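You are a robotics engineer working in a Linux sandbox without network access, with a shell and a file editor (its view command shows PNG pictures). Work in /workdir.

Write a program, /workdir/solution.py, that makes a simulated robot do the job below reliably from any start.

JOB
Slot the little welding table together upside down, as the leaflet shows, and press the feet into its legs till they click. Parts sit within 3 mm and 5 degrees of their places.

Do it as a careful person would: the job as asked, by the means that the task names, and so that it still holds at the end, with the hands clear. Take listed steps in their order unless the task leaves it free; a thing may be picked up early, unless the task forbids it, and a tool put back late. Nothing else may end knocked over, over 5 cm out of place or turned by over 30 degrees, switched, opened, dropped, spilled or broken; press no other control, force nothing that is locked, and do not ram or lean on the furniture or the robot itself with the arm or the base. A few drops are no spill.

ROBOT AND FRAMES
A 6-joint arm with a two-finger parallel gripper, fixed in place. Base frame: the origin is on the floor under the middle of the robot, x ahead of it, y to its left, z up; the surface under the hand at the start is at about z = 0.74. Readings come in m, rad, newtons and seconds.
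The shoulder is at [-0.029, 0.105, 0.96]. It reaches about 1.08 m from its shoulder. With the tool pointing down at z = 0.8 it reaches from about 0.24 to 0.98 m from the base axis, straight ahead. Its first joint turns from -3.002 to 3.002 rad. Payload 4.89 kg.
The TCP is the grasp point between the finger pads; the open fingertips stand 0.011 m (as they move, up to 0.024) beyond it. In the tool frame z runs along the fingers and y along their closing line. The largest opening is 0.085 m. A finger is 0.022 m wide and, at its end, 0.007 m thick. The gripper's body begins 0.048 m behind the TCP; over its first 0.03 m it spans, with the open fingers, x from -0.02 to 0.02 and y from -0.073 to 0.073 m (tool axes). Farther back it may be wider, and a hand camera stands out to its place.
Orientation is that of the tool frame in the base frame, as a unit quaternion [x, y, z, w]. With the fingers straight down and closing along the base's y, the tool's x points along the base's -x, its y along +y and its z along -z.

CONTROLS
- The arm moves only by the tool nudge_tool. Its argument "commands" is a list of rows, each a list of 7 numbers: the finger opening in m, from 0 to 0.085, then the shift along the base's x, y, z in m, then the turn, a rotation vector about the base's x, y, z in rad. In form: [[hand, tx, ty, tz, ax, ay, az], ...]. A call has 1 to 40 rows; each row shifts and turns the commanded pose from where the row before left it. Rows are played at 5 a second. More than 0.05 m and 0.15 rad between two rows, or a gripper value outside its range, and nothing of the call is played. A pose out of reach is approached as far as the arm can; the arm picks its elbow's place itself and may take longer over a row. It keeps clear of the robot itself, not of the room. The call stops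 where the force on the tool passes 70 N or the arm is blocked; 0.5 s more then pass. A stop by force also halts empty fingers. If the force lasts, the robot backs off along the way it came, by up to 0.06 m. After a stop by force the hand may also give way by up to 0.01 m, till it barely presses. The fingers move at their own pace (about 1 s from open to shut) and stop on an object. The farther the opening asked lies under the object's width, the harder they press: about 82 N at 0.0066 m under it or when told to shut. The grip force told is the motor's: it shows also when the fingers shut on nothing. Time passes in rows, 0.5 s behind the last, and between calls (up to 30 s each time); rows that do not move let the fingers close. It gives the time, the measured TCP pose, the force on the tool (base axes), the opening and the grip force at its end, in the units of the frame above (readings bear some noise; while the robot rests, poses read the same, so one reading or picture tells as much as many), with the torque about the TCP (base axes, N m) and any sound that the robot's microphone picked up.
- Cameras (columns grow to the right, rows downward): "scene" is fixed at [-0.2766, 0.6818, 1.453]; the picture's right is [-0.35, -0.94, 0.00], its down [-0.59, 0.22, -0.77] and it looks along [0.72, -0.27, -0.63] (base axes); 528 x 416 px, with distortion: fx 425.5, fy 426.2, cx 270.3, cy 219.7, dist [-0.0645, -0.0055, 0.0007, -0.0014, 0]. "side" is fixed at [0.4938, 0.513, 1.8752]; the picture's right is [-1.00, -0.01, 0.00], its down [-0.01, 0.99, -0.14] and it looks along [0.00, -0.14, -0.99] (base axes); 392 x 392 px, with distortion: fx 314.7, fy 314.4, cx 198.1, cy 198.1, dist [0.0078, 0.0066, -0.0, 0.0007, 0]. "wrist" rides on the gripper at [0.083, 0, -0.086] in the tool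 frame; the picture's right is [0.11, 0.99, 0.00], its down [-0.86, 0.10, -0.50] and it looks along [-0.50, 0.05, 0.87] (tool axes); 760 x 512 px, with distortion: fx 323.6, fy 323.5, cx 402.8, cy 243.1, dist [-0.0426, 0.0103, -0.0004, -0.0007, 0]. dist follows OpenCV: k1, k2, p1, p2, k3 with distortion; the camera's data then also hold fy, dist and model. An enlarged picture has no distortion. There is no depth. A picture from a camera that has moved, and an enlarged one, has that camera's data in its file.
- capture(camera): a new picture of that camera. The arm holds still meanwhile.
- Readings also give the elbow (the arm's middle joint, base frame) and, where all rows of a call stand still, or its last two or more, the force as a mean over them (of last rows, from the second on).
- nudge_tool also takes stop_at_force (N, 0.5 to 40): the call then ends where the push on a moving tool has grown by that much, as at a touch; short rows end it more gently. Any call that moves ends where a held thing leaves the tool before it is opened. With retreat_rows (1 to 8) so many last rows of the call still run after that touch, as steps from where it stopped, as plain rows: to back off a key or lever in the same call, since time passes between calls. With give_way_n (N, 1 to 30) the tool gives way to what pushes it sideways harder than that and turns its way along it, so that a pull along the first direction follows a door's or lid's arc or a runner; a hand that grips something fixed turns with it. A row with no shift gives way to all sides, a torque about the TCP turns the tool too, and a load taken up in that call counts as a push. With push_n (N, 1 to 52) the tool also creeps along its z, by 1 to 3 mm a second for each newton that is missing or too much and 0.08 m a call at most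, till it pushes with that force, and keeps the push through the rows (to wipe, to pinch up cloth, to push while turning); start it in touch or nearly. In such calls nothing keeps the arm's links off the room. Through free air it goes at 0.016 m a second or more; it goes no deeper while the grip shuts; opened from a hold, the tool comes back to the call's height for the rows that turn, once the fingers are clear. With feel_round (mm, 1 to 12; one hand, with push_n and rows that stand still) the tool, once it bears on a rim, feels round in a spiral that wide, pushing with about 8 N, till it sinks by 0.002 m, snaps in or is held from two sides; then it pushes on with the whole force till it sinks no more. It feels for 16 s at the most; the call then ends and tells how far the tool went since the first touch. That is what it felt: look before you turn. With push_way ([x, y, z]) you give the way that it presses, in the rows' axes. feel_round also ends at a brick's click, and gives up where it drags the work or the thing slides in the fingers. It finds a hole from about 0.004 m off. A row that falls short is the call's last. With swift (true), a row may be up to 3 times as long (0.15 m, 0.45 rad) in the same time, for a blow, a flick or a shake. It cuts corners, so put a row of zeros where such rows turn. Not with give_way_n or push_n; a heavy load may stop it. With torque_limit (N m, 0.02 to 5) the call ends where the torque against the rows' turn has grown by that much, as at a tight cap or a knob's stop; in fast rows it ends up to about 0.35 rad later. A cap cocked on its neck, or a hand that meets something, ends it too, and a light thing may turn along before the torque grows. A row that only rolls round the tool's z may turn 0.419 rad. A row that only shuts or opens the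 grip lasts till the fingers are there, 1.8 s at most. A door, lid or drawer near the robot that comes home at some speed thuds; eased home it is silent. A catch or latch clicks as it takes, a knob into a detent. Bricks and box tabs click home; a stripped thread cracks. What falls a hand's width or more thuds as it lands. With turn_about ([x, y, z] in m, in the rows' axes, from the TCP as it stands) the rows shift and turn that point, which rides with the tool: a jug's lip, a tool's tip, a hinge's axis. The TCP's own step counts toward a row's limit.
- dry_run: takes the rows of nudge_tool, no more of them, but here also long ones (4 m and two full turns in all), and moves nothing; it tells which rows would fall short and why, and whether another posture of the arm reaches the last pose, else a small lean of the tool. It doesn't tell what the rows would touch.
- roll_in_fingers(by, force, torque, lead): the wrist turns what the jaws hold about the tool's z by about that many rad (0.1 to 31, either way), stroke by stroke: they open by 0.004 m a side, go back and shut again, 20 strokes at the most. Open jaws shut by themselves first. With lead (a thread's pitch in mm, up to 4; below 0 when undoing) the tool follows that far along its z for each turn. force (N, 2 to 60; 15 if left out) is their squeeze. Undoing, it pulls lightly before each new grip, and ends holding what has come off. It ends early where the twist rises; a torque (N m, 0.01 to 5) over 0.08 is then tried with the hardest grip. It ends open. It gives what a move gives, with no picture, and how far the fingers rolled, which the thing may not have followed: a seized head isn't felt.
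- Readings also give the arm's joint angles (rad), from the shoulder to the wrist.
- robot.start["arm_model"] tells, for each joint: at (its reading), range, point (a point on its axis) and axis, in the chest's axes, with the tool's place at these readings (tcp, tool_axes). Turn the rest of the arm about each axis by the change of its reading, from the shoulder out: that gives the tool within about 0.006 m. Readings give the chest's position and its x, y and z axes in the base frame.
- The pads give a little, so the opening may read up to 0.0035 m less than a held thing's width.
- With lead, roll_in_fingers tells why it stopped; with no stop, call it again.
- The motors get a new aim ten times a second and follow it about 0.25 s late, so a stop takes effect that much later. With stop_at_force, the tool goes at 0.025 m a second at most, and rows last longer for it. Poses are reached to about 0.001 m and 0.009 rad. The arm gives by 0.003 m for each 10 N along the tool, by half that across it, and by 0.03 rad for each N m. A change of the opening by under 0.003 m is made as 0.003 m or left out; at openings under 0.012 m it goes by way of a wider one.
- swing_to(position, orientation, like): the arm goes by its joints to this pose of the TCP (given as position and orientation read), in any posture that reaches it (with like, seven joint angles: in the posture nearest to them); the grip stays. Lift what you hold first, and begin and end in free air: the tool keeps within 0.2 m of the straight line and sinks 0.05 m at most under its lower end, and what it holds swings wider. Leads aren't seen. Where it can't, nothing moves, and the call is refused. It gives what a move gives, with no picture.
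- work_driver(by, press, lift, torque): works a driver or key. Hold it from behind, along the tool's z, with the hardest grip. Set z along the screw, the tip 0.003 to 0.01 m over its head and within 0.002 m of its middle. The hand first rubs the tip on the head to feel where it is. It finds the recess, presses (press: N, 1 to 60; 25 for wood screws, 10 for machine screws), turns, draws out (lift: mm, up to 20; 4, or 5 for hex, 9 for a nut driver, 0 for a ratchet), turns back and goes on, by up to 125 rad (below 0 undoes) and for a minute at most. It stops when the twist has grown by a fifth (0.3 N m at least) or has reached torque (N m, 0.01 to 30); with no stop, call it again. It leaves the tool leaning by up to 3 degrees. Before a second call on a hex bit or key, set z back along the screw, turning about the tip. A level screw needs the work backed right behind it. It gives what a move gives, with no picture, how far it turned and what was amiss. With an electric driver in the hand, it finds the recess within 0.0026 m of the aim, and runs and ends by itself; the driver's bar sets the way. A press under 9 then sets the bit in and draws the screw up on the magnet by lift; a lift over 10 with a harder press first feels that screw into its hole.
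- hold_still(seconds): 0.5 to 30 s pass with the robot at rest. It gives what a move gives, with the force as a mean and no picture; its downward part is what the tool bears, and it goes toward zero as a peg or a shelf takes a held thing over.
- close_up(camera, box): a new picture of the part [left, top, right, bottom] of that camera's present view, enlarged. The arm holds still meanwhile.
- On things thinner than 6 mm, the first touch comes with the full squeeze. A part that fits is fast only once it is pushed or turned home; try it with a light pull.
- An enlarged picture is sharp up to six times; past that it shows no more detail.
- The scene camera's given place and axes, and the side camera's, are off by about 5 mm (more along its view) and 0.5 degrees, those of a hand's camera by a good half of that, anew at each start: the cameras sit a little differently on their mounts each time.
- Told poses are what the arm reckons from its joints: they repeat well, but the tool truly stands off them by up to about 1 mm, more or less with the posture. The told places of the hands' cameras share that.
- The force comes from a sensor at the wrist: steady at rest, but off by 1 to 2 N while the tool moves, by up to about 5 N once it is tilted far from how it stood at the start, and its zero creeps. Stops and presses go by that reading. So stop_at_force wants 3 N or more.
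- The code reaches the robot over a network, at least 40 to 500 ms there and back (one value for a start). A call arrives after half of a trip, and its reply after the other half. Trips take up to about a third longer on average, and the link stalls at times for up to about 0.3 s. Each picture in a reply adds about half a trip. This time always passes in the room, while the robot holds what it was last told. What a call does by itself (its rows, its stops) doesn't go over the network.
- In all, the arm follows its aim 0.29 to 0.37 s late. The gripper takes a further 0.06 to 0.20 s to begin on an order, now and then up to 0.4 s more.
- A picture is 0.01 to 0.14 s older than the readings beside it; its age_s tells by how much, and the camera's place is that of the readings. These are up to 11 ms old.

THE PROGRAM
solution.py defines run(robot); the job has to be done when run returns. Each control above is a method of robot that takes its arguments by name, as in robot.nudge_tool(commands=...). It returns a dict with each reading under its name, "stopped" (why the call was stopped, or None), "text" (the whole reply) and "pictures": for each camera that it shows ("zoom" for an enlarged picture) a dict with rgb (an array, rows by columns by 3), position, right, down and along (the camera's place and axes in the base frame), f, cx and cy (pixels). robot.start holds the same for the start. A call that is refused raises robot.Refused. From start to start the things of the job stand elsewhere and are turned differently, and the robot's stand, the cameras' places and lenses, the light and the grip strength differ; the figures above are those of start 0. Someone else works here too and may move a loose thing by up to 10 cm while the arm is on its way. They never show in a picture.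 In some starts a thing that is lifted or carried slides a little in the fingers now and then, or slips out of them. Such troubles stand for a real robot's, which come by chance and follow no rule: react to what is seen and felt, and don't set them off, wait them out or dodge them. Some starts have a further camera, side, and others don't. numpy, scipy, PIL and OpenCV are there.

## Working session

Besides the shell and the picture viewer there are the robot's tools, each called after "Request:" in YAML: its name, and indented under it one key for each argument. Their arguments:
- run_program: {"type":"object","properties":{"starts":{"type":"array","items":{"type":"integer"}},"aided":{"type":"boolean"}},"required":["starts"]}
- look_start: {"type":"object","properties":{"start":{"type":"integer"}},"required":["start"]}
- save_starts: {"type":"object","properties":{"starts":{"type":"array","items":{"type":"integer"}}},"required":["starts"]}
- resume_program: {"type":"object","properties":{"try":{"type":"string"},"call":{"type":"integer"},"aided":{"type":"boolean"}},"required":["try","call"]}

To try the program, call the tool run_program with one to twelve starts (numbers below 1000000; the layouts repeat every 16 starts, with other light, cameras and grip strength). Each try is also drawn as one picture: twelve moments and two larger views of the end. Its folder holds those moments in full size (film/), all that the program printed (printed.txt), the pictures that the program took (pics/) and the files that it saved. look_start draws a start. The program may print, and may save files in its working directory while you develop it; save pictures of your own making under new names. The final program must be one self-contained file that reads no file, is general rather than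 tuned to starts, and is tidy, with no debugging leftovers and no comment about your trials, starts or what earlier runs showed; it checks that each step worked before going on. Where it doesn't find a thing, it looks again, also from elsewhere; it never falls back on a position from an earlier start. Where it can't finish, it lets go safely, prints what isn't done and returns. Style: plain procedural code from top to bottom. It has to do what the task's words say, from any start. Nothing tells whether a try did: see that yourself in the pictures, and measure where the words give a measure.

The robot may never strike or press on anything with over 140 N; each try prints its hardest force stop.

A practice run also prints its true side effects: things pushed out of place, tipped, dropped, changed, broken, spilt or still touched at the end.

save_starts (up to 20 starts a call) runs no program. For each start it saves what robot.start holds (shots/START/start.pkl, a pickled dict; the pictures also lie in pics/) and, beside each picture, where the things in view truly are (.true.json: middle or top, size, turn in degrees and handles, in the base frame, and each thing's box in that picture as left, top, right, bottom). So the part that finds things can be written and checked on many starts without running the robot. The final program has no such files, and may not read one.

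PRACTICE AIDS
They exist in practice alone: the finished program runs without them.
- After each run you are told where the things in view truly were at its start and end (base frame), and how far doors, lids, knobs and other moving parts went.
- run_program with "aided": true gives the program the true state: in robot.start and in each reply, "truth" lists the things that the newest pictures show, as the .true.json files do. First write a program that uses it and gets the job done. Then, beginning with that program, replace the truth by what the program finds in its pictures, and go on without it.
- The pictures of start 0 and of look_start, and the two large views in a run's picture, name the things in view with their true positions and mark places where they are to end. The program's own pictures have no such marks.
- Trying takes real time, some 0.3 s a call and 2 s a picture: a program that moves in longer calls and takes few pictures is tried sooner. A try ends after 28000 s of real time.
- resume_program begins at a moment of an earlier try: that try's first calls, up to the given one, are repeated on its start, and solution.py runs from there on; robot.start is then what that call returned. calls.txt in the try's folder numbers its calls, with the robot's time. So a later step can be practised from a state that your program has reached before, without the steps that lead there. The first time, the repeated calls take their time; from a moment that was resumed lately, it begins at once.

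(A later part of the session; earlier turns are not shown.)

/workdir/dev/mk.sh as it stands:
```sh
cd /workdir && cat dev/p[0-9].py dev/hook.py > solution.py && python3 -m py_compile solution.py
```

```bash
cd /workdir; cat dev/p1.py | head -c 29000
```

```text
"""Slot the little welding table together upside down and press its feet home.

The order is the leaflet's: long ribs into the plate, cross ribs into the long
ribs, legs into the corner pockets, feet into the legs.  Parts are found by
fitting their edges to pictures of the wrist camera, which is first calibrated
on the plate.  Poses are 4 x 4 matrices in the base frame.  A part's frame lies
in the middle of its top face, with z up and x along its length.
"""
from functools import cache
from itertools import product
from types import SimpleNamespace

import cv2
import numpy as np
from scipy import fft
from scipy.optimize import least_squares
from scipy.spatial.transform import Rotation

MM = 0.001
UP = np.array([0.0, 0.0, 1.0])
ROUGH_BENCH_HEIGHT = 0.74
WIDE_OPEN = 0.085
FINGER_PLAY = 0.011
RIB_HEIGHT = 0.032
COMB_DEPTH = 0.023
UNFIT = -99


class Trouble(Exception):
    """A step could not be done."""


# ---------------------------------------------------------------- geometry

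def pose(shift=(0, 0, 0), turn=(0, 0, 0)):
    frame = np.eye(4)
    frame[:3, :3] = cv2.Rodrigues(np.array(turn, float))[0]
    frame[:3, 3] = shift
    return frame


def spin(angle):
    return pose(turn=(0, 0, angle))


def apply(frame, points):
    return np.asarray(points) @ frame[:3, :3].T + frame[:3, 3]


def inverse(frame):
    return np.linalg.inv(frame)


def unit(vector):
    return vector / np.maximum(np.linalg.norm(vector, axis=-1, keepdims=True), 1e-12)


def raised(frame, height):
    return pose(UP * height) @ frame


def turned_about(frame, point, turn):
    return pose(point, turn) @ pose(-np.asarray(point)) @ frame


def turn_between(start, end):
    return Rotation.from_matrix(end[:3, :3] @ start[:3, :3].T).as_rotvec()


def distance(one, other):
    return np.linalg.norm(one[:3, 3] - other[:3, 3])


def blend(start, end, share):
    shift = (end[:3, 3] - start[:3, 3]) * share
    return pose(shift) @ turned_about(start, start[:3, 3], turn_between(start, end) * share)


def heading(vector):
    return np.arctan2(vector[1], vector[0])


def wrap(angle, period=2 * np.pi):
    return (angle + period / 2) % period - period / 2


def frame_from_axes(origin, axes):
    return pose(origin, Rotation.from_matrix(np.array(axes).T).as_rotvec())


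def corners(box):
    return np.array([[x, y, z] for x in box[0] for y in box[1] for z in box[2]])


# ---------------------------------------------------------------- shapes
# Sizes are the kit's proportions in mm; its true scale is measured on the plate.
# An edge piece holds its two ends and the normals of the two faces that meet there.

def edge(start, end, pieces, normals=(UP, 0 * UP), trim=0.06):
    stops = np.linspace(trim, 1 - trim, pieces + 1)[:, None]
    points = (np.array(start) * (1 - stops) + np.array(end) * stops) * MM
    return [[a, b, *normals] for a, b in zip(points[:-1], points[1:])]


def moved_edges(frame, edges, scale=1.0):
    return np.hstack([apply(frame, edges[:, :2] * scale), edges[:, 2:] @ frame[:3, :3].T])


def rectangle(left, right, near, far, piece):
    ring = np.array([(left, near, 0), (right, near, 0), (right, far, 0), (left, far, 0)])
    edges = []
    for start, end in zip(ring, np.roll(ring, -1, 0)):
        length = np.linalg.norm(end - start)
        edges += edge(start, end, max(1, round(length / piece)), trim=min(0.15, 2 / length))
    return edges


def circle(centre, radius, pieces, slopes=((0, 1), (0, 0))):
    edges = []
    for angle in np.arange(pieces) * 2 * np.pi / pieces:
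        out = spin(angle)[:3, 0]
        middle, half = centre + radius * out, np.cross(UP, out) * radius * 0.08
        edges += edge(middle - half, middle + half, 1, [a * out + b * UP for a, b in slopes], 0)
    return edges


def cylinder(radius, top, bottom):
    edges = []
    for angle in np.arange(24) * np.pi / 12:
        rim, faces = radius * spin(angle)[:3, 0], [spin(angle + d)[:3, 0] for d in (-0.131, 0.131)]
        edges += edge(rim + top * UP, rim + bottom * UP, 2, faces)
    return edges


def plate_edges():
    edges = rectangle(-122, 122, -92, 92, 18)
    for x, y in product((-50, 0, 50), (-25, 25)):
        edges += circle((x, y, 0), 7.9, 12)
    return edges


def slot_edges():
    return sum((rectangle(x - 10.2, x + 10.2, y - 2.2, y + 2.2, 7)
                for x, y in product((-45, 45), (-76, -46, 46, 76))), [])


def rib_edges(stretches):
    """The stretches of a rib's top face; their short ends are repeated to give them weight."""
    edges = sum((rectangle(left, right, -2, 2, 9) for left, right in stretches), [])
    ends = [piece for piece in edges if abs(piece[0][0] - piece[1][0]) < 1e-6]
    return edges + ends * (12 // len(ends))


def notch(x, mouth, inward):
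    return [(x - 4.3, mouth), (x - 2.3, mouth + 3 * inward), (x - 2.3, -16),
            (x + 2.3, -16), (x + 2.3, mouth + 3 * inward), (x + 4.3, mouth)]


def rib_body(half):
    """All edges of a rib, from the right half of its profile, taken clockwise.

    Those across its thickness are repeated to give them weight.
    """
    ring = np.insert(np.vstack([half, np.flipud(half) * (-1, 1)]), 1, 0, axis=1)
    edges, across = [], np.array([0, 1.0, 0])
    outs = unit(np.cross(np.roll(ring, -1, 0) - ring, across))
    for start, end, out, before in zip(ring, np.roll(ring, -1, 0), outs, np.roll(outs, 1, 0)):
        pieces = round(np.linalg.norm(end - start) / 9)
        for face in (across, -across):
            edges += edge(start + 2 * face, end + 2 * face, pieces, (out, face))
        if start[2] in (0, -32) and abs(start[0]) > 38:
            edges += edge(start - 2 * across, start + 2 * across, 1, (UP * np.sign(out + before), 0 * UP)) * 3
    return edges


def leg_edges():
    edges = rectangle(-10.5, 10.5, -10.5, 10.5, 5)
    edges += [[start - 0.11 * UP, end - 0.11 * UP, -UP, 0 * UP] for start, end, _, _ in edges]
    for angle in np.arange(4) * np.pi / 2:
        out, side = spin(angle)[:3, :2].T
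        start, end = 12.5 * out - 10 * side, 12.5 * out + 10 * side
        edges += edge(start, end, 4, (UP, out))
        edges += edge(start - 109.5 * UP, end - 109.5 * UP, 3, (-UP, out))
        for bend in np.radians([0, 22.5, 45, 67.5, 90]):
            top = 10 * (out + side) + 2.5 * spin(angle + bend)[:3, 0]
            faces = [spin(angle + np.clip(bend + d, 0, np.pi / 2))[:3, 0] for d in (-0.2, 0.2)]
            edges += edge(top, top - 110 * UP, 8, faces)
    return edges


def foot_edges():
    bevel = (0.77, 0.64)
    edges = circle((0, 0, 0), 12, 24, ((0, 1), bevel))
    edges += circle((0, 0, -3), 14.45, 24, (bevel, (1, 0)))
    edges += circle((0, 0, -14), 14.45, 24, ((1, 0), (0, -1)))
    edges += circle((0, 0, -23), 8.8, 16, ((0.3, -0.95), (0, 0)))
    return edges + cylinder(14.45, -3, -14)


def foot_body():
    """The outline of a foot from any side.  Its profile's corners are split into fine facets."""
    profile = np.array([(0, 0), (12, 0), (14.45, -3), (14.45, -14), (10.3, -14), (10.3, -21), (8.8, -23), (0, -23)])
    slopes = -heading(np.diff(profile, axis=0).T) % (2 * np.pi)
    edges = circle((0, 0, -21), 10.3, 8, ((0, -1), (0, 0)))
    for (radius, z), start, end in zip(profile[1:], slopes, slopes[1:]):
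        stops = np.linspace(start, end, max(0, int((end - start) / 0.44) + 2))
        for pair in zip(stops, stops[1:]):
            faces = [(np.sin(slope), np.cos(slope)) for slope in pair]
            edges += circle((0, 0, z), radius, 24 if radius > 11 else 8, faces)
    return edges + cylinder(14.45, -3, -14) + cylinder(10.3, -15, -21)


def shape(name, edges, size, symmetry, top, grip=(0, 0), depth=0, tilt=0.0, sweep=0.0, body=None, likeness=0.72):
    """A kind of part.

    top: height of its top face over the bench while it is loose.
    grip: depth of the gripped spot under its top, and of the fingertips beyond that spot.
    depth: how far it goes into its seat.
    tilt, sweep: how it is tipped and slid to find a seat that has no lead-in.
    body: the edges to go by once it has left its first place or is built on.
    likeness: the match with the pictures that leaves no doubt about a fallen one.
    """
    box = np.array([[-size[0] / 2, size[0] / 2], [-size[1] / 2, size[1] / 2], [-size[2], 0]])
    return SimpleNamespace(name=name, edges=np.array(edges), box=box * MM, width=size[1] * MM,
                           symmetry=symmetry, top=top * MM, grip=np.array(grip) * MM,
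                           depth=depth * MM, tilt=tilt, sweep=sweep * MM,
                           body=np.array(body or edges), likeness=likeness)


LONG_RIB_TOP = [(-116, -110.3), (-101.7, -80.3), (-71.7, 71.7), (80.3, 101.7), (110.3, 116)]
LONG_RIB_SIDE = notch(76, 0, -1) + notch(106, 0, -1) + [
    (116, 0), (118, -3), (118, -32), (55, -32), (55, -39.5), (35, -39.5), (35, -32)]
CROSS_RIB_SIDE = [(88, 0), (88, -29), (86, -32)] + notch(76, -32, 1)[::-1] + notch(46, -32, 1)[::-1]

PLATE = shape("plate", plate_edges() + slot_edges(), (244, 184, 8), 2, 8, body=plate_edges())
LONG_RIB = shape("long rib", rib_edges(LONG_RIB_TOP), (236, 4, 39.5), 2, 45, (11, 11), 7.5, 0.2, 1.8,
                 body=rib_body(LONG_RIB_SIDE))
CROSS_RIB = shape("cross rib", rib_edges([(-88, 88)]), (176, 4, 32), 2, 45, (11, 11), 32,
                  body=rib_body(CROSS_RIB_SIDE))
LEG = shape("leg", leg_edges(), (25, 25, 110), 4, 110, (18, 14), 32, 0.09, 3.5, likeness=0.62)
FOOT = shape("foot", foot_edges(), (29, 29, 23), 24, 23, (8.5, 5.5), 9, body=foot_body(), likeness=0.62)
KINDS = (LONG_RIB, CROSS_RIB, LEG, FOOT)


def is_rib(kind):
    return kind is LONG_RIB or kind is CROSS_RIB


def fingertip_reach(opening):
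    """How far the fingertips stand beyond the TCP; they swing back as they open."""
    return np.sqrt(0.057 ** 2 - (opening / 2 - 0.005) ** 2) - 0.0325


def hand_boxes(opening):
    """The hand in the tool frame: fingers and their links, then body and cameras."""
    gap, tip = opening / 2 / MM, fingertip_reach(opening) / MM
    finger = [[(-11, 11), (gap, gap + 7), (tip - 38, tip)],
              [(-8, 8), (gap + 7, gap + 13.5), (tip - 44, tip - 6)],
              [(-19, 19), (gap, gap + 32), (tip - 62, tip - 42)],
              [(-19, 19), (gap / 2, 50 + gap / 2), (-60, tip - 62)],
              [(-19, 19), (0, 63 + gap / 4), (-95, -55)]]
    mirrored = [[x, (-y[1], -y[0]), z] for x, y, z in finger]
    body = [[(-38, 38), (-38, 38), (-200, -95)],
            [(58, 102), (-22, 22), (-125, -78)],
            [(-58, -33), (-14, 14), (-125, -83)]]
    return np.array(finger + mirrored + body) * MM


# ---------------------------------------------------------------- the arm

def camera_frame(picture):
    return frame_from_axes(picture["position"], [picture[k] for k in ("right", "down", "along")])


def connect(robot):
    """Collect the arm's measures and its present state."""
    start, model = robot.start, robot.start["arm_model"]
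    chest = frame_from_axes(start["chest position"], start["chest axes"])
    tool = chest @ frame_from_axes(model["tcp"], model["tool_axes"])
    points, hinge = apply(chest, model["point"]), chest[:3, :3] @ model["axis"][1]
    span = [np.linalg.norm(np.cross(points[b] - points[a], hinge)) for a, b in ((1, 3), (3, 4))]
    wrist = apply(inverse(tool), points[5])
    camera = start["pictures"]["wrist"]
    return SimpleNamespace(
        robot=robot, reading=start, aim=tool, opening=WIDE_OPEN, camera=camera, heard="",
        mount=inverse(tool) @ camera_frame(camera), mount_error=np.eye(4),
        shoulder=points[0], upper=span[0], fore=span[1], aside=(points[5] - points[0]) @ hinge,
        wrist_link=np.hypot(*wrist[:2]), hand_length=-wrist[2],
        roll_limit=model["range"][6][1] - 0.06)


def measured(arm):
    return pose(arm.reading["position"], Rotation.from_quat(arm.reading["orientation"]).as_rotvec())


def outward(arm, point):
    return unit((point - arm.shoulder) * [1, 1, 0])


def posture(arm, tool):
    """How the arm stands at a tool pose.

    spare: the reach that is left.  roll: the last joint's angle.  links: points along the arm.
    inward: how far the fingers point sideways at the forearm, from -1 to 1.
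    """
    wrist = tool[:3, 3] - arm.hand_length * tool[:3, 2] - arm.shoulder
    swing = heading(wrist) - np.arcsin(min(1, arm.aside / np.hypot(*wrist[:2])))
    hinge = spin(swing)[:3, 1]
    back = unit(np.cross(hinge, tool[:3, 2]))
    knuckle = wrist + arm.wrist_link * back
    end = knuckle - arm.aside * hinge
    length = np.linalg.norm(end)
    along = (length ** 2 + arm.upper ** 2 - arm.fore ** 2) / (2 * length)
    rise = np.sqrt(max(arm.upper ** 2 - along ** 2, 0))
    elbow = (along * end + rise * np.cross(end, hinge)) / length
    roll = np.arctan2(-back @ tool[:3, 1], back @ tool[:3, 0])
    links = [np.linspace(a, b, 8) for a, b in ((wrist, knuckle), (knuckle, end), (end, elbow))]
    return SimpleNamespace(spare=arm.upper + arm.fore - length - 0.008, roll=roll,
                           links=np.vstack(links) + arm.shoulder, inward=-hinge @ tool[:3, 2])


def reachable(arm, tool):
    """Tells whether the joints allow a pose, with room beside the forearm for the open fingers."""
    joints = posture(arm, tool)
    return 0 < joints.spare < 0.55 and abs(joints.roll) < arm.roll_limit and -0.9 < joints.inward < 0.75


def leaned(arm, tool, angle):
    """The tool turned about its TCP so that the fingers point away from the robot."""
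    return turned_about(tool, tool[:3, 3], np.cross(outward(arm, tool[:3, 3]), UP) * angle)


def within_reach(arm, tool):
    for angle in np.arange(0, 0.9, 0.02):
        if posture(arm, leaned(arm, tool, angle)).spare > 0.005:
            break
    return leaned(arm, tool, angle)


def fingers_down(point, yaw):
    return pose(point, (0, 0, yaw)) @ pose(turn=(np.pi, 0, 0))


def move(arm, goals, step=0.045, rest=0, **options):
    """Go straight from goal to goal.  Tells whether the arm got through without a stop."""
    path = [arm.aim]
    for goal in goals:
        start = path[-1]
        rows = max(distance(start, goal) / step, np.linalg.norm(turn_between(start, goal)) / 0.14)
        path += [blend(start, goal, share) for share in np.linspace(0, 1, int(rows) + 2)[1:]]
    path += [path[-1]] * rest
    for first in range(0, len(path) - 1, 40):
        part = path[first:first + 41]
        rows = [[arm.opening, *(b[:3, 3] - a[:3, 3]), *turn_between(a, b)]
                for a, b in zip(part[:-1], part[1:])]
        arm.reading = arm.robot.nudge_tool(commands=np.round(rows, 7).tolist(), **options)
        arm.aim = part[-1]
        arm.heard += str(arm.reading.get("heard", ""))
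        if arm.reading["stopped"]:
            here = measured(arm)
            line = [blend(a, b, share) for a, b in zip(part[:-1], part[1:])
                    for share in np.linspace(0, 1, int(distance(a, b) / 0.0002) + 2)]
            arm.aim = min(line, key=lambda on: distance(on, here)
                          + 0.02 * np.abs(on - here)[:3, :3].max())
            return False
    return True


def glide(arm, goals, step=0.045):
    """Move through free air, where the readings also correct the record of the aim."""
    done = move(arm, goals, step, rest=2)
    if done:
        here = measured(arm)
        astray = distance(arm.aim, here) > 0.003 or np.abs(arm.aim - here)[:3, :3].max() > 0.025
        arm.aim = blend(arm.aim, here, 1 if astray else 0.2)
        if astray:
            done = move(arm, goals[-1:], rest=2)
    return done


def route(arm, goal, height, bulge):
    """Up, round the robot in a bulging arc without overwinding the wrist, and down."""
    ends = []
    for tool in (arm.aim, goal):
        top = within_reach(arm, raised(tool, max(0, height - tool[2, 3])))
        offset = top[:3, 3] - arm.shoulder
        local = spin(-heading(offset)) @ top
        axis = np.cross(-UP, local[:3, 2])
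        lean = unit(axis) * np.arctan2(np.linalg.norm(axis), -local[2, 2])
        roll = posture(arm, tool).roll
        roll += wrap(np.pi - heading((pose(turn=-lean) @ local)[:3, 0]) - roll)
        ends.append([heading(offset), np.hypot(*offset[:2]), offset[2], roll, *lean])
    change = np.abs(np.subtract(*ends))
    count = int(max(np.linalg.norm(change[:3]) / 0.04, (change[0] + change[3:].sum()) / 0.13))
    stops, share = np.linspace(*ends, count + 2), np.linspace(0, 1, count + 2)
    stops[:, 1] += 2 * bulge * np.sqrt(share * (1 - share))
    stops[:, 2] += (share ** 2 - share) * max(0, ends[1][2] - ends[0][2])
    way = [within_reach(arm, pose(arm.shoulder, UP * swing) @ pose((radius, 0, z), lean)
                        @ fingers_down((0, 0, 0), np.pi - roll)) for swing, radius, z, roll, *lean in stops]
    climbs = [[within_reach(arm, raised(tool, z)) for z in np.arange(0.04, height - tool[2, 3], 0.04)]
              for tool in (arm.aim, goal)]
    return climbs[0] + way + climbs[1][::-1] + [goal]


# ---------------------------------------------------------------- pictures

def project(lens, frame, points):
    """Pixels of points in the base frame, for a camera at this frame."""
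    local = (np.asarray(points) - frame[:3, 3]) @ frame[:3, :3]
    flat = local[..., :2] / np.maximum(local[..., 2:], 0.005)
    if lens.get("dist") is not None:
        k1, k2, p1, p2, k3 = lens["dist"]
        square = np.minimum((flat ** 2).sum(-1, keepdims=True), 3.5)
        radial = 1 + square * (k1 + square * (k2 + square * k3))
        flat = flat * (radial + 2 * (flat @ [p2, p1])[..., None]) + square * [p2, p1]
    return flat * [lens["f"], lens.get("fy", lens["f"])] + [lens["cx"], lens["cy"]]


def paint(mask, view, points):
    pixels = np.clip(project(view.lens, view.frame, points), -5000, 5000)
    cv2.fillConvexPoly(mask, cv2.convexHull(np.round(pixels).astype(np.int32)), 1)


def make_view(arm, picture):
    told = camera_frame(picture)
    view = SimpleNamespace(
        lens=picture, told=told, frame=told @ arm.mount_error, tool=told @ inverse(arm.mount),
        image=cv2.GaussianBlur(picture["rgb"].astype(np.float32), (0, 0), 0.7))
    hand = np.zeros(view.image.shape[:2], np.uint8)
    for box in hand_boxes(arm.reading["grip_width"])[:10]:
        paint(hand, view, apply(view.tool, corners(box)))
    hand[[0, -1]] = hand[:, [0, -1]] = 1
    view.free = 1 - cv2.dilate(hand, np.ones((7, 7))).astype(np.float32)
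    return view


def photograph(arm, points=None):
    """A picture of the wrist camera, enlarged on the given points."""
    if points is None:
        return make_view(arm, arm.robot.capture(camera="wrist")["pictures"]["wrist"])
    size = np.array(arm.camera["rgb"].shape[1::-1])
    pixels = project(arm.camera, measured(arm) @ arm.mount @ arm.mount_error, points)
    low, high = np.clip(pixels.min(0), 0, size), np.clip(pixels.max(0), 0, size)
    half = size / 2 * np.clip(((high - low) / size).max(), 0.2, 0.9)
    middle = np.clip((low + high) / 2, half, size - half)
    box = [int(round(value)) for value in (*(middle - half), *(middle + half))]
    return make_view(arm, arm.robot.close_up(camera="wrist", box=box)["pictures"]["zoom"])


def disc(centre, radius):
    return np.array([centre + radius * spin(angle)[:3, 0] for angle in np.arange(0, 6.2, 0.39)])


def sample(image, pixels, method=cv2.INTER_LINEAR):
    flat = pixels.reshape(len(pixels), -1, 2).astype(np.float32)
    return cv2.remap(image, flat, None, method).reshape(pixels.shape[:-1] + image.shape[2:])


def ground_grid(centre, radius, cell):
    steps = np.arange(-radius, radius, cell)
    x, y = np.meshgrid(steps, steps)
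    return np.dstack([x, y, 0 * x]) + centre


def edge_image(image, blur):
    """Edges as complex numbers: their doubled direction, and a strength of up to 1."""
    rows, columns = np.gradient(cv2.GaussianBlur(np.log(image + 15), (0, 0), blur), axis=(0, 1))
    doubled = ((columns + 1j * rows) ** 2).mean(2)
    return doubled / (np.abs(doubled) + (0.024 / blur) ** 2)


def edge_field(views, grid):
    """The edges that the views show on a grid of points."""
    total, count = 0, 0
    for view in views:
        pixels = project(view.lens, view.frame, grid)
        weight = cv2.erode(sample(view.free, pixels, cv2.INTER_NEAREST), np.ones((5, 5)))
        total = total + weight * edge_image(sample(view.image, pixels), 0.8)
        count = count + (weight > 0)
    return (total / np.maximum(count, 1)).astype(np.complex64)


def match_outline(views, edges, scale, centre, radius, yaws, cell, count):
    """The level poses near centre at which the edges of a top face match best."""
    grid = ground_grid(centre, radius, cell)
    side = len(grid)
    size = fft.next_fast_len(side + int(np.abs(edges[:, :2, :2]).max() * 1.5 / cell))
    spectrum = fft.fft2(edge_field(views, grid), (size, size))
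    best, best_yaw = np.zeros((side, side), np.float32), np.zeros((side, side))
    for yaw in yaws:
        ends = apply(spin(yaw), edges[:, :2]) * scale / cell
        cells = np.round(-ends.mean(1)).astype(int) % size
        kernel = np.zeros((size, size), np.complex64)
        np.add.at(kernel, (cells[:, 1], cells[:, 0]), -np.exp(-2j * heading((ends[:, 1] - ends[:, 0]).T)))
        score = fft.ifft2(spectrum * fft.fft2(kernel)).real[:side, :side] / len(edges)
        best_yaw[score > best] = yaw
        best = np.maximum(best, score)
    peaks = np.argwhere((best == cv2.dilate(best, np.ones((9, 9)))) & (best > 0.15))
    peaks = sorted(map(tuple, peaks), key=lambda at: -best[at])[:count]
    return [(best[at], pose(grid[at], UP * best_yaw[at])) for at in peaks]


def in_sight(edges, cameras):
    """Which edge pieces show from these places, given in the part's frame."""
    normals = edges[:, 2:]
    facing = np.tensordot(cameras, normals, (-1, -1)) > (normals * edges[:, :1]).sum(2)
    rounded = (normals[:, 0] * normals[:, 1]).sum(1) > 0.9
    end_on = np.abs(unit(cameras) @ unit(edges[:, 1] - edges[:, 0]).T) > 0.93
    return np.where(rounded, facing[..., 0] != facing[..., 1], facing.any(-1) & ~end_on)


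def find_edges(view, edges, frame, scale, reach):
    """Look across each edge piece in sight, up to reach (m), for an edge in the picture."""
    ends = apply(frame, edges[:, :2] * scale)
    sight = view.frame[:3, 3] - ends.mean(1)
    pixels = project(view.lens, view.frame, ends)
    shown = in_sight(edges, apply(inverse(frame), view.frame[:3, 3]) / scale)
    shown &= (sample(view.free, pixels) > 0.99).all(1)
    if not shown.any():
        return None
    middle, along = pixels[shown].mean(1), pixels[shown, 1] - pixels[shown, 0]
    normal = unit(along[:, ::-1] * [-1, 1])
    density = view.lens["f"] / np.linalg.norm(sight[shown], axis=1).mean()
    span = np.clip(np.ceil(max(reach, 0.0005) * density), 2, 60)
    offsets = np.arange(-span - 1, span + 1.1, 0.5)
    comb = (middle[:, None, None] + along[:, None, None] * np.linspace(-0.5, 0.5, 7)[:, None, None]
            + normal[:, None, None] * offsets[:, None])
    profile = sample(view.image, comb, cv2.INTER_CUBIC).mean(1)
    slope = np.linalg.norm(profile[:, 2:] - profile[:, :-2], axis=2)
    before, here, after = slope[:, :-2], slope[:, 1:-1], slope[:, 2:]
    contrast = here / (profile[:, 2:-2].mean(2) + 30)
    peak = (here >= before) & (here > after) & (contrast > 0.03)
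    peak &= sample(view.free, comb[:, 3, 2:-2]) > 0.99
    merit = peak * np.sqrt(contrast) * np.exp(-(offsets[2:-2] / span) ** 2)
    at = np.arange(len(middle)), merit.argmax(1)
    bend = np.minimum(before[at] - 2 * here[at] + after[at], -1e-6)
    offset = offsets[2:-2][at[1]] + 0.25 * (before[at] - after[at]) / bend
    found = merit[at] > 0
    return SimpleNamespace(view=view, points=edges[shown, :2].mean(1)[found], normal=normal[found],
                           pixels=(middle + normal * offset[:, None])[found], span=span,
                           shown=shown, matched=found & (np.abs(offset) < span / 2))


def edge_errors(hits, camera, frame, scale):
    """How far the found edges lie from the model's, with stray ones played down."""
    pixels = project(hits.view.lens, camera, apply(frame, hits.points * scale))
    error = ((pixels - hits.pixels) * hits.normal).sum(1) / (0.25 * hits.span)
    return np.sign(error) * np.sqrt(np.log1p(error ** 2))


def support(edges, seen):
    """The share of matched edges; for a long part that of its sides or its ends, whichever is lower."""
    lengthwise = np.abs(edges[:, 1] - edges[:, 0]).argmax(1) == 0
    lengthwise &= np.ptp(edges[:, :2, 0]) > 0.08
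    shares = []
    for group in np.unique(lengthwise):
        matched = [match for hits in seen for match in hits.matched[lengthwise[hits.shown] == group]]
        shares.append(sum(matched) / max(len(matched), 2))
    return min(shares)


def fit_pose(views, edges, frame, scale, spread, reaches):
    """Fit a part's pose to the pictures.  Gives it and the share of its edges that match.

    spread tells how far it may be off: along and about its own three axes.
    """
    def placed(values):
        return frame @ pose(*(values * spread).reshape(2, 3))

    def look(reach):
        found = [find_edges(view, edges, placed(change), scale, reach) for view in views]
        return [hits for hits in found if hits]

    def errors(values):
        return np.concatenate([edge_errors(hits, hits.view.frame, placed(values), scale)
                               for hits in seen] + [values])

    change = np.zeros(6)
    for reach in reaches:
        seen = look(reach)
        change = least_squares(errors, change, max_nfev=12).x
    return placed(change), support(edges, look(0))


# ---------------------------------------------------------------- keeping clear

def lattice(box, spacing):
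    axes = [np.linspace(low, high, int((high - low) / spacing) + 2) for low, high in box]
    points = corners(axes)
    return points[np.isclose(points[:, :, None], box).any((1, 2))]


@cache
def hand_balls(opening):
    """Balls (x, y, z, radius) that cover the hand, with a margin round all but the fingers."""
    balls = []
    for box in hand_boxes(opening):
        spacing, radius = (0.006, 0) if box[2, 1] > 0 else (0.015, 0.005)
        balls.append(np.insert(lattice(box, spacing), 3, radius, axis=1))
    return np.vstack(balls)


def boxes_of(bench, parts):
    return [(part.frame, part.kind.box * bench.scale) for part in parts]


def obstacles(bench, *without):
    parts = [part for part in bench.loose + bench.placed if all(part is not other for other in without)]
    return boxes_of(bench, parts) + [(bench.plate, PLATE.box * bench.scale)] + bench.leaflet + bench.racks


def gaps(points, boxes):
    """How far each point lies from the nearest of the boxes."""
    nearest, columns = np.ones(len(points)), np.vstack([points.T, np.ones(len(points))])
    for frame, box in boxes:
        local = inverse(frame)[:3] @ columns
        outside = local - np.clip(local, box[:, :1], box[:, 1:])
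        nearest = np.minimum(nearest, (outside * outside).sum(0))
    return np.sqrt(nearest)


def clearance(arm, bench, tool, balls, boxes):
    """The room left round the hand and the arm at a tool pose."""
    links = posture(arm, tool).links
    points = np.vstack([apply(tool, balls[:, :3]), links])
    radii = np.r_[balls[:, 3], np.full(len(links), 0.07)]
    return (np.minimum(gaps(points, boxes), points[:, 2] - bench.height) - radii).min()


def travel(arm, bench, goal, held=None):
    """Go to a pose over all that is in the way.  A part is carried low and gently."""
    balls, boxes = hand_balls(arm.opening), obstacles(bench)
    if held:
        load = apply(held.frame, lattice(held.kind.box * bench.scale, 0.015))
        balls = np.vstack([balls, np.insert(load, 3, 0, axis=1)])
    lowest = bench.height + (0.045 if held else 0.145) + balls[:, 2].max()
    for height, bulge in product(lowest + np.arange(0, 0.3, 0.015), (0, 0.025, -0.025, 0.05, -0.05)):
        way = route(arm, goal, height, bulge)
        high = [tool for tool in way if tool[2, 3] > height - MM]
        high += [blend(a, b, 0.5) for a, b in zip(high, high[1:])]
        if all(clearance(arm, bench, tool, balls, boxes) > 0.016 for tool in high):
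            break
    if held: log('carry',held.kind.name,max(height,goal[2,3])-bench.height,bulge)
    return glide(arm, way, 0.022 if held else 0.045)


def viewpoint(arm, bench, target, away, roll=0.0, slant=0.0):
    """A tool pose from which the camera sees the target past the fingers."""
    ray, balls = pose(turn=(0, -0.17, 0))[:3, 2], hand_balls(arm.opening)
    upright = fingers_down(target, heading(-outward(arm, target)) - roll)
    for lean in np.arange(slant, 1.2, 0.05):
        for length in np.arange(away, 0.8, 0.02):
            tool = leaned(arm, upright, lean) @ pose(-arm.mount[:3, 3] - ray * length)
            if (tool[2, 3] > bench.height + 0.19
                    and clearance(arm, bench, tool, balls, obstacles(bench)) > 0.03):
                break
        if reachable(arm, tool):
            return tool
    return arm.aim


# ---------------------------------------------------------------- the
```

```bash
cd /workdir; cp solution.py dev/clean_037.txt; sh dev/mk.sh && echo ok; cat dev/hook.py | head -70
```

```text
ok

# ---- debugging hooks
import pickle as _pk, time as _tm, traceback as _tb
np.set_printoptions(precision=2,suppress=True,linewidth=200)
_V=[];_L=[];_X={}
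def log(*a):
    if a: _L.append(' '.join(str(np.round(x,4)) if isinstance(x,(float,np.floating)) else str(x) for x in a))
class _R:
    def __init__(s,r): s._r=r;s.start=r.start;s.Refused=r.Refused;s.n=0
    def __getattr__(s,k):
        def f(**kw):
            r=getattr(s._r,k)(**kw);s.n+=1;_X['n']=s.n;_X['truth']=r.get('truth')
            if 'position' in r:
                ex={a:b for a,b in r.items() if a not in('stopped','text','clock','position','orientation','ft_force','ft_torque','grip_width','finger_force','joint angles','elbow',"joints allow a turn about the tool's z of",'chest position','chest axes','truth','pictures','mean force') and not a.startswith('stopped in')}
                log(f'  #{s.n}',r['clock'],len(kw.get('commands',[])),r['position'],r['ft_force'],r['ft_torque'],r['grip_width'],r['finger_force'],(r['stopped'] or '')[:110].replace('the force on the tool changed by as much as was asked; the commanded pose now lies on the ','F '),ex or '')
            return r
        return f
_mv=make_view
def make_view(arm,picture):
    v=_mv(arm,picture);_X['arm']=arm
    _V.append(dict(n=_X.get('n'),pic={k:x for k,x in picture.items() if k!='rgb'},grip=arm.reading['grip_width'],truth=_X.get('truth')));log(f'  #{_X.get("n")} picture')
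    v.n=_X.get('n');return v
_cal=calibrate
def calibrate(arm,bench,views,reaches,**k):
    r=_cal(arm,bench,views,reaches,**k);_X['bench']=bench
    log('calib',len(views),r,bench.plate[:3,3]*1000,np.degrees(heading(bench.plate[:3,0])),bench.plate[:2,2]*1000,bench.scale,arm.mount_error[:3,3]*1000,turn_between(np.eye(4),arm.mount_error)*1000);return r
def truth_near(kind,frame,bench):
    c=apply(frame,kind.box.mean(1)*bench.scale);T=[t for t in _X.get('truth') or [] if kind.name in t['name']]
    if not T: return ''
    t=min(T,key=lambda t:np.linalg.norm(t['centre']-c));return np.r_[(t['centre']-c)@frame[:3,:3]*1000,t['tilt']].round(1)
def final_check(bench):
    if _X.get('truth'):
        E=np.array([truth_near(p.kind,p.frame,bench) for p in bench.placed]);log('FINAL',np.abs(E).max(0))
import copy as _cp
_S={}
def _snap(bench): _S[_X.get('n')]=_pk.dumps({k:v for k,v in vars(bench).items()})
_pp=work_on_seat
def work_on_seat(arm,bench,*a):
    _snap(bench);return _pp(arm,bench,*a)
_se=search
def search(arm,bench,kind):
    _snap(bench);return _se(arm,bench,kind)
_run=run
def run(robot):
    t=_tm.process_time()
    robot=_R(robot)
    try: _run(robot)
    except Exception: log(_tb.format_exc());print(_tb.format_exc()[-60:])
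    finally:
        log('cpu',_tm.process_time()-t)
        a=_X.get('arm');b=_X.get('bench')
        _pk.dump(dict(snaps=_S,views=_V,start=robot.start,err=a and a.mount_error,bench=b and {k:v for k,v in vars(b).items() if k!='views'}),open('dbg.pkl','wb'))
        open('log.txt','w').write('\n'.join(_L)+'\n')
```

Request:
run_program:
  starts: [328,333,334,335,336,337,338,339]
  aided: true

```text
start 328: the program ran to its end; ended at 942 s after 437 calls; force stops 0; side effects: none; picture: runs/038_start328/film.png
truly, at the start (base frame, m): long rib middle [0.262, 0.612, 0.771], turned -46.0 degrees; cross rib middle [0.663, 0.275, 0.775], turned -46.0 degrees; table leg middle [0.48, 0.833, 0.8], turned -38.0 degrees; long rib middle [0.29, 0.639, 0.771], turned -46.0 degrees; cross rib middle [0.69, 0.247, 0.775], turned -46.0 degrees; table leg middle [0.394, 0.774, 0.8], turned -70.0 degrees; long rib middle [0.319, 0.666, 0.771], turned -46.0 degrees; cross rib middle [0.717, 0.218, 0.775], turned -46.0 degrees; table leg middle [0.483, 0.627, 0.8], turned -48.0 degrees; long rib middle [0.347, 0.694, 0.771], turned -46.0 degrees; cross rib middle [0.745, 0.19, 0.775], turned -46.0 degrees; table leg middle [0.612, 0.625, 0.8], turned -93.0 degrees; rubber foot middle [0.503, 0.723, 0.758], turned 157.0 degrees; rubber foot middle [0.512, 0.274, 0.758], turned -154.0 degrees; rubber foot middle [0.773, 0.486, 0.758], turned 153.0 degrees; rubber foot middle [0.744, 0.416, 0.758], turned -2.0 degrees
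truly, at the end (base frame, m): long rib middle [0.545, 0.39, 0.766], turned 173.0 degrees; cross rib middle [0.476, 0.443, 0.77], turned -7.0 degrees; table leg middle [0.468, 0.505, 0.808], turned -7.0 degrees; long rib middle [0.542, 0.36, 0.766], turned 173.0 degrees; cross rib middle [0.447, 0.447, 0.77], turned -7.0 degrees; table leg middle [0.455, 0.386, 0.808], turned -97.0 degrees; long rib middle [0.556, 0.48, 0.766], turned 173.0 degrees; cross rib middle [0.625, 0.426, 0.77], turned -7.0 degrees; table leg middle [0.632, 0.365, 0.808], turned -97.0 degrees; long rib middle [0.559, 0.509, 0.766], turned 173.0 degrees; cross rib middle [0.654, 0.422, 0.77], turned -7.0 degrees; table leg middle [0.647, 0.483, 0.808], turned -97.0 degrees; rubber foot middle [0.647, 0.483, 0.865], turned 110.0 degrees; rubber foot middle [0.455, 0.386, 0.865], turned -180.0 degrees; rubber foot middle [0.632, 0.365, 0.865], turned 125.0 degrees; rubber foot middle [0.468, 0.505, 0.865], turned 32.0 degrees

start 333: the program ran to its end; ended at 918 s after 425 calls; force stops 0; side effects: none; picture: runs/038_start333/film.png
truly, at the start (base frame, m): long rib middle [0.183, 0.64, 0.77], turned -44.0 degrees; cross rib middle [0.597, 0.322, 0.774], turned -44.0 degrees; table leg middle [0.409, 0.785, 0.801], turned -26.0 degrees; long rib middle [0.212, 0.67, 0.77], turned -44.0 degrees; cross rib middle [0.626, 0.293, 0.774], turned -44.0 degrees; table leg middle [0.242, 0.81, 0.801], turned -91.0 degrees; long rib middle [0.241, 0.699, 0.77], turned -44.0 degrees; cross rib middle [0.656, 0.264, 0.774], turned -44.0 degrees; table leg middle [0.34, 0.733, 0.801], turned -48.0 degrees; long rib middle [0.27, 0.728, 0.77], turned -44.0 degrees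; cross rib middle [0.685, 0.235, 0.774], turned -44.0 degrees; table leg middle [0.387, 0.691, 0.801], turned -5.0 degrees; rubber foot middle [0.329, 0.393, 0.756], turned -133.0 degrees; rubber foot middle [0.574, 0.606, 0.756], turned 78.0 degrees; rubber foot middle [0.88, 0.285, 0.756], turned -64.0 degrees; rubber foot middle [0.433, 0.257, 0.756], turned -19.0 degrees
truly, at the end (base frame, m): long rib middle [0.447, 0.459, 0.765], turned 142.0 degrees; cross rib middle [0.414, 0.545, 0.769], turned -38.0 degrees; table leg middle [0.511, 0.39, 0.809], turned -38.0 degrees; long rib middle [0.428, 0.435, 0.765], turned 142.0 degrees; cross rib middle [0.389, 0.564, 0.769], turned -38.0 degrees; table leg middle [0.588, 0.49, 0.809], turned -128.0 degrees; long rib middle [0.505, 0.534, 0.765], turned 142.0 degrees; cross rib middle [0.537, 0.449, 0.769], turned -38.0 degrees; table leg middle [0.44, 0.605, 0.809], turned -38.0 degrees; long rib middle [0.524, 0.559, 0.765], turned 142.0 degrees; cross rib middle [0.562, 0.43, 0.769], turned -38.0 degrees; table leg middle [0.363, 0.505, 0.809], turned 52.0 degrees; rubber foot middle [0.588, 0.49, 0.868], turned -127.0 degrees; rubber foot middle [0.363, 0.505, 0.868], turned 83.0 degrees; rubber foot middle [0.511, 0.39, 0.868], turned -26.0 degrees; rubber foot middle [0.44, 0.605, 0.868], turned 8.0 degrees

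start 334: the program ran to its end; ended at 1050 s after 458 calls; force stops 0; side effects: none; picture: runs/038_start334/film.png
truly, at the start (base frame, m): long rib middle [0.373, 0.548, 0.767], turned -57.0 degrees; cross rib middle [0.704, 0.14, 0.771], turned -57.0 degrees; table leg middle [0.42, 0.756, 0.796], turned -33.0 degrees; long rib middle [0.406, 0.569, 0.767], turned -57.0 degrees; cross rib middle [0.725, 0.107, 0.771], turned -57.0 degrees; table leg middle [0.594, 0.647, 0.796], turned -37.0 degrees; long rib middle [0.438, 0.59, 0.767], turned -57.0 degrees; cross rib middle [0.741, 0.072, 0.771], turned -58.0 degrees; table leg middle [0.527, 0.613, 0.796], turned -46.0 degrees; long rib middle [0.47, 0.61, 0.767], turned -57.0 degrees; cross rib middle [0.768, 0.031, 0.771], turned -68.0 degrees; table leg middle [0.598, 0.593, 0.796], turned -79.0 degrees; rubber foot middle [0.75, 0.258, 0.754], turned -19.0 degrees; rubber foot middle [1.011, 0.164, 0.754], turned -133.0 degrees; rubber foot middle [0.688, -0.05, 0.754], turned -132.0 degrees; rubber foot middle [0.88, -0.034, 0.754], turned -11.0 degrees
truly, at the end (base frame, m): long rib middle [0.58, 0.311, 0.762], turned -96.0 degrees; cross rib middle [0.632, 0.378, 0.766], turned -96.0 degrees; table leg middle [0.557, 0.225, 0.803], turned -96.0 degrees; long rib middle [0.551, 0.314, 0.762], turned -96.0 degrees; cross rib middle [0.635, 0.407, 0.766], turned -96.0 degrees; table leg middle [0.693, 0.387, 0.803], turned -96.0 degrees; long rib middle [0.668, 0.301, 0.762], turned -96.0 degrees; cross rib middle [0.616, 0.233, 0.766], turned -96.0 degrees; table leg middle [0.673, 0.213, 0.803], turned -96.0 degrees; long rib middle [0.697, 0.298, 0.762], turned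 -96.0 degrees; cross rib middle [0.613, 0.204, 0.766], turned -96.0 degrees; table leg middle [0.576, 0.399, 0.803], turned -96.0 degrees; rubber foot middle [0.693, 0.387, 0.859], turned -17.0 degrees; rubber foot middle [0.576, 0.399, 0.859], turned -148.0 degrees; rubber foot middle [0.557, 0.225, 0.859], turned -114.0 degrees; rubber foot middle [0.673, 0.213, 0.859], turned -6.0 degrees

start 335: the program ran to its end; ended at 967 s after 442 calls; force stops 0; side effects: none; picture: runs/038_start335/film.png
truly, at the start (base frame, m): long rib middle [0.225, 0.659, 0.764], turned -46.0 degrees; cross rib middle [0.628, 0.328, 0.768], turned -46.0 degrees; table leg middle [0.227, 0.872, 0.795], turned -73.0 degrees; long rib middle [0.255, 0.688, 0.764], turned -46.0 degrees; cross rib middle [0.657, 0.298, 0.768], turned -46.0 degrees; table leg middle [0.325, 0.824, 0.795], turned -47.0 degrees; long rib middle [0.285, 0.716, 0.764], turned -46.0 degrees; cross rib middle [0.685, 0.268, 0.768], turned -46.0 degrees; table leg middle [0.388, 0.774, 0.795], turned -33.0 degrees; long rib middle [0.315, 0.745, 0.764], turned -46.0 degrees; cross rib middle [0.714, 0.238, 0.768], turned -46.0 degrees; table leg middle [0.444, 0.71, 0.795], turned -40.0 degrees; rubber foot middle [0.41, 0.431, 0.75], turned 166.0 degrees; rubber foot middle [0.475, 0.327, 0.75], turned -11.0 degrees; rubber foot middle [0.567, 0.349, 0.75], turned 7.0 degrees; rubber foot middle [0.743, 0.489, 0.75], turned -118.0 degrees
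truly, at the end (base frame, m): long rib middle [0.483, 0.49, 0.759], turned 134.0 degrees; cross rib middle [0.463, 0.58, 0.763], turned -46.0 degrees; table leg middle [0.498, 0.635, 0.804], turned -136.0 degrees; long rib middle [0.46, 0.469, 0.759], turned 134.0 degrees; cross rib middle [0.441, 0.603, 0.763], turned -46.0 degrees; table leg middle [0.407, 0.548, 0.804], turned -46.0 degrees; long rib middle [0.552, 0.556, 0.759], turned 134.0 degrees; cross rib middle [0.572, 0.467, 0.763], turned -46.0 degrees; table leg middle [0.538, 0.411, 0.804], turned -46.0 degrees; long rib middle [0.575, 0.578, 0.759], turned 134.0 degrees; cross rib middle [0.594, 0.444, 0.763], turned -46.0 degrees; table leg middle [0.628, 0.499, 0.804], turned -46.0 degrees; rubber foot middle [0.538, 0.411, 0.864], turned 172.0 degrees; rubber foot middle [0.628, 0.499, 0.864], turned 9.0 degrees; rubber foot middle [0.498, 0.635, 0.864], turned 67.0 degrees; rubber foot middle [0.407, 0.548, 0.864], turned -131.0 degrees

start 336: the program ran to its end; ended at 966 s after 462 calls; force stops 0; side effects: none; picture: runs/038_start336/film.png
truly, at the start (base frame, m): long rib middle [0.298, 0.649, 0.767], turned -56.0 degrees; cross rib middle [0.64, 0.256, 0.771], turned -56.0 degrees; table leg middle [0.45, 0.839, 0.799], turned -50.0 degrees; long rib middle [0.336, 0.669, 0.767], turned -56.0 degrees; cross rib middle [0.663, 0.221, 0.771], turned -56.0 degrees; table leg middle [0.538, 0.771, 0.799], turned -72.0 degrees; long rib middle [0.369, 0.696, 0.767], turned -56.0 degrees; cross rib middle [0.687, 0.186, 0.771], turned -56.0 degrees; table leg middle [0.484, 0.71, 0.799], turned -99.0 degrees; long rib middle [0.4, 0.725, 0.767], turned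 -56.0 degrees; cross rib middle [0.711, 0.151, 0.771], turned -56.0 degrees; table leg middle [0.538, 0.716, 0.799], turned -90.0 degrees; rubber foot middle [0.57, 0.106, 0.753], turned -139.0 degrees; rubber foot middle [0.847, 0.292, 0.753], turned -128.0 degrees; rubber foot middle [0.468, 0.272, 0.753], turned -39.0 degrees; rubber foot middle [0.883, 0.201, 0.753], turned -137.0 degrees
truly, at the end (base frame, m): long rib middle [0.569, 0.412, 0.762], turned 146.0 degrees; cross rib middle [0.531, 0.497, 0.766], turned -34.0 degrees; table leg middle [0.555, 0.559, 0.807], turned -34.0 degrees; long rib middle [0.551, 0.385, 0.762], turned 146.0 degrees; cross rib middle [0.504, 0.515, 0.766], turned -34.0 degrees; table leg middle [0.482, 0.453, 0.807], turned -34.0 degrees; long rib middle [0.624, 0.492, 0.762], turned 146.0 degrees; cross rib middle [0.663, 0.406, 0.766], turned -34.0 degrees; table leg middle [0.641, 0.344, 0.807], turned -34.0 degrees; long rib middle [0.642, 0.518, 0.762], turned 146.0 degrees; cross rib middle [0.689, 0.388, 0.766], turned -34.0 degrees; table leg middle [0.713, 0.451, 0.807], turned -124.0 degrees; rubber foot middle [0.641, 0.344, 0.868], turned -83.0 degrees; rubber foot middle [0.713, 0.451, 0.868], turned -88.0 degrees; rubber foot middle [0.482, 0.453, 0.868], turned 0.0 degrees; rubber foot middle [0.555, 0.559, 0.868], turned -79.0 degrees

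start 337: the program ran to its end; ended at 1110 s after 514 calls; force stops 0; side effects: none; picture: runs/038_start337/film.png
truly, at the start (base frame, m): long rib middle [0.27, 0.598, 0.76], turned -55.0 degrees; cross rib middle [0.616, 0.21, 0.764], turned -55.0 degrees; table leg middle [0.438, 0.809, 0.792], turned -50.0 degrees; long rib middle [0.305, 0.623, 0.76], turned -55.0 degrees; cross rib middle [0.64, 0.175, 0.764], turned -55.0 degrees; table leg middle [0.555, 0.648, 0.792], turned -36.0 degrees; long rib middle [0.34, 0.647, 0.76], turned -55.0 degrees; cross rib middle [0.664, 0.14, 0.764], turned -55.0 degrees; table leg middle [0.455, 0.711, 0.792], turned -61.0 degrees; long rib middle [0.375, 0.671, 0.76], turned -55.0 degrees; cross rib middle [0.688, 0.105, 0.764], turned -55.0 degrees; table leg middle [0.487, 0.602, 0.792], turned -25.0 degrees; rubber foot middle [0.831, 0.131, 0.745], turned 149.0 degrees; rubber foot middle [0.82, 0.035, 0.745], turned 169.0 degrees; rubber foot middle [0.482, 0.121, 0.745], turned -173.0 degrees; rubber foot middle [0.714, 0.312, 0.745], turned 83.0 degrees
truly, at the end (base frame, m): long rib middle [0.542, 0.379, 0.755], turned 142.0 degrees; cross rib middle [0.509, 0.467, 0.759], turned -38.0 degrees; table leg middle [0.689, 0.409, 0.8], turned -38.0 degrees; long rib middle [0.522, 0.353, 0.755], turned 142.0 degrees; cross rib middle [0.483, 0.487, 0.759], turned -38.0 degrees; table leg middle [0.608, 0.306, 0.8], turned -38.0 degrees; long rib middle [0.603, 0.456, 0.755], turned 142.0 degrees; cross rib middle [0.636, 0.367, 0.759], turned -38.0 degrees; table leg middle [0.536, 0.529, 0.8], turned -38.0 degrees; long rib middle [0.623, 0.481, 0.755], turned 142.0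 degrees; cross rib middle [0.661, 0.347, 0.759], turned -38.0 degrees; table leg middle [0.456, 0.427, 0.8], turned -38.0 degrees; rubber foot middle [0.456, 0.427, 0.862], turned -140.0 degrees; rubber foot middle [0.608, 0.306, 0.862], turned -132.0 degrees; rubber foot middle [0.689, 0.409, 0.862], turned -125.0 degrees; rubber foot middle [0.536, 0.529, 0.862], turned 95.0 degrees

start 338: the program ran to its end; ended at 1053 s after 452 calls; force stops 0; side effects: none; picture: runs/038_start338/film.png
truly, at the start (base frame, m): long rib middle [0.196, 0.709, 0.758], turned -47.0 degrees; cross rib middle [0.592, 0.373, 0.762], turned -47.0 degrees; table leg middle [0.246, 0.914, 0.79], turned -56.0 degrees; long rib middle [0.228, 0.738, 0.758], turned -47.0 degrees; cross rib middle [0.621, 0.341, 0.762], turned -47.0 degrees; table leg middle [0.4, 0.917, 0.79], turned -9.0 degrees; long rib middle [0.26, 0.768, 0.758], turned -47.0 degrees; cross rib middle [0.65, 0.309, 0.762], turned -47.0 degrees; table leg middle [0.382, 0.849, 0.79], turned -46.0 degrees; long rib middle [0.292, 0.797, 0.758], turned -47.0 degrees; cross rib middle [0.68, 0.278, 0.762], turned -47.0 degrees; table leg middle [0.426, 0.762, 0.79], turned -58.0 degrees; rubber foot middle [0.42, 0.421, 0.743], turned 118.0 degrees; rubber foot middle [0.702, 0.448, 0.743], turned -92.0 degrees; rubber foot middle [0.465, 0.322, 0.743], turned 35.0 degrees; rubber foot middle [0.819, 0.414, 0.743], turned 174.0 degrees
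truly, at the end (base frame, m): long rib middle [0.48, 0.498, 0.752], turned 158.0 degrees; cross rib middle [0.422, 0.574, 0.756], turned -22.0 degrees; table leg middle [0.384, 0.519, 0.798], turned -22.0 degrees; long rib middle [0.468, 0.467, 0.752], turned 158.0 degrees; cross rib middle [0.392, 0.586, 0.756], turned -22.0 degrees; table leg middle [0.432, 0.642, 0.798], turned -22.0 degrees; long rib middle [0.517, 0.59, 0.752], turned 158.0 degrees; cross rib middle [0.575, 0.513, 0.756], turned -22.0 degrees; table leg middle [0.615, 0.568, 0.798], turned -22.0 degrees; long rib middle [0.529, 0.62, 0.752], turned 158.0 degrees; cross rib middle [0.605, 0.501, 0.756], turned -22.0 degrees; table leg middle [0.565, 0.447, 0.798], turned -22.0 degrees; rubber foot middle [0.615, 0.568, 0.861], turned 152.0 degrees; rubber foot middle [0.384, 0.519, 0.861], turned -49.0 degrees; rubber foot middle [0.432, 0.642, 0.861], turned 83.0 degrees; rubber foot middle [0.565, 0.447, 0.861], turned -139.0 degrees

start 339: the program ran to its end; ended at 935 s after 405 calls; force stops 0; side effects: none; picture: runs/038_start339/film.png
truly, at the start (base frame, m): long rib middle [0.384, 0.67, 0.776], turned -50.0 degrees; cross rib middle [0.763, 0.313, 0.78], turned -50.0 degrees; table leg middle [0.561, 0.885, 0.807], turned -32.0 degrees; long rib middle [0.416, 0.697, 0.776], turned -50.0 degrees; cross rib middle [0.79, 0.281, 0.78], turned -50.0 degrees; table leg middle [0.637, 0.818, 0.807], turned -54.0 degrees; long rib middle [0.448, 0.724, 0.776], turned -50.0 degrees; cross rib middle [0.817, 0.249, 0.78], turned -50.0 degrees; table leg middle [0.576, 0.789, 0.807], turned -54.0 degrees; long rib middle [0.48, 0.751, 0.776], turned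 -50.0 degrees; cross rib middle [0.844, 0.217, 0.78], turned -50.0 degrees; table leg middle [0.599, 0.667, 0.807], turned -48.0 degrees; rubber foot middle [0.571, 0.334, 0.761], turned -73.0 degrees; rubber foot middle [0.832, 0.1, 0.761], turned -52.0 degrees; rubber foot middle [0.87, 0.175, 0.761], turned 162.0 degrees; rubber foot middle [0.864, 0.419, 0.761], turned -75.0 degrees
truly, at the end (base frame, m): long rib middle [0.623, 0.427, 0.771], turned 158.0 degrees; cross rib middle [0.567, 0.501, 0.775], turned -22.0 degrees; table leg middle [0.753, 0.496, 0.815], turned -112.0 degrees; long rib middle [0.612, 0.398, 0.771], turned 158.0 degrees; cross rib middle [0.538, 0.513, 0.775], turned -22.0 degrees; table leg middle [0.577, 0.567, 0.815], turned -112.0 degrees; long rib middle [0.659, 0.517, 0.771], turned 158.0 degrees; cross rib middle [0.715, 0.442, 0.775], turned -22.0 degrees; table leg middle [0.53, 0.448, 0.815], turned -22.0 degrees; long rib middle [0.671, 0.546, 0.771], turned 158.0 degrees; cross rib middle [0.744, 0.431, 0.775], turned -22.0 degrees; table leg middle [0.707, 0.378, 0.815], turned -112.0 degrees; rubber foot middle [0.53, 0.448, 0.876], turned -20.0 degrees; rubber foot middle [0.753, 0.496, 0.876], turned 30.0 degrees; rubber foot middle [0.577, 0.567, 0.876], turned -98.0 degrees; rubber foot middle [0.707, 0.378, 0.876], turned -112.0 degrees
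```

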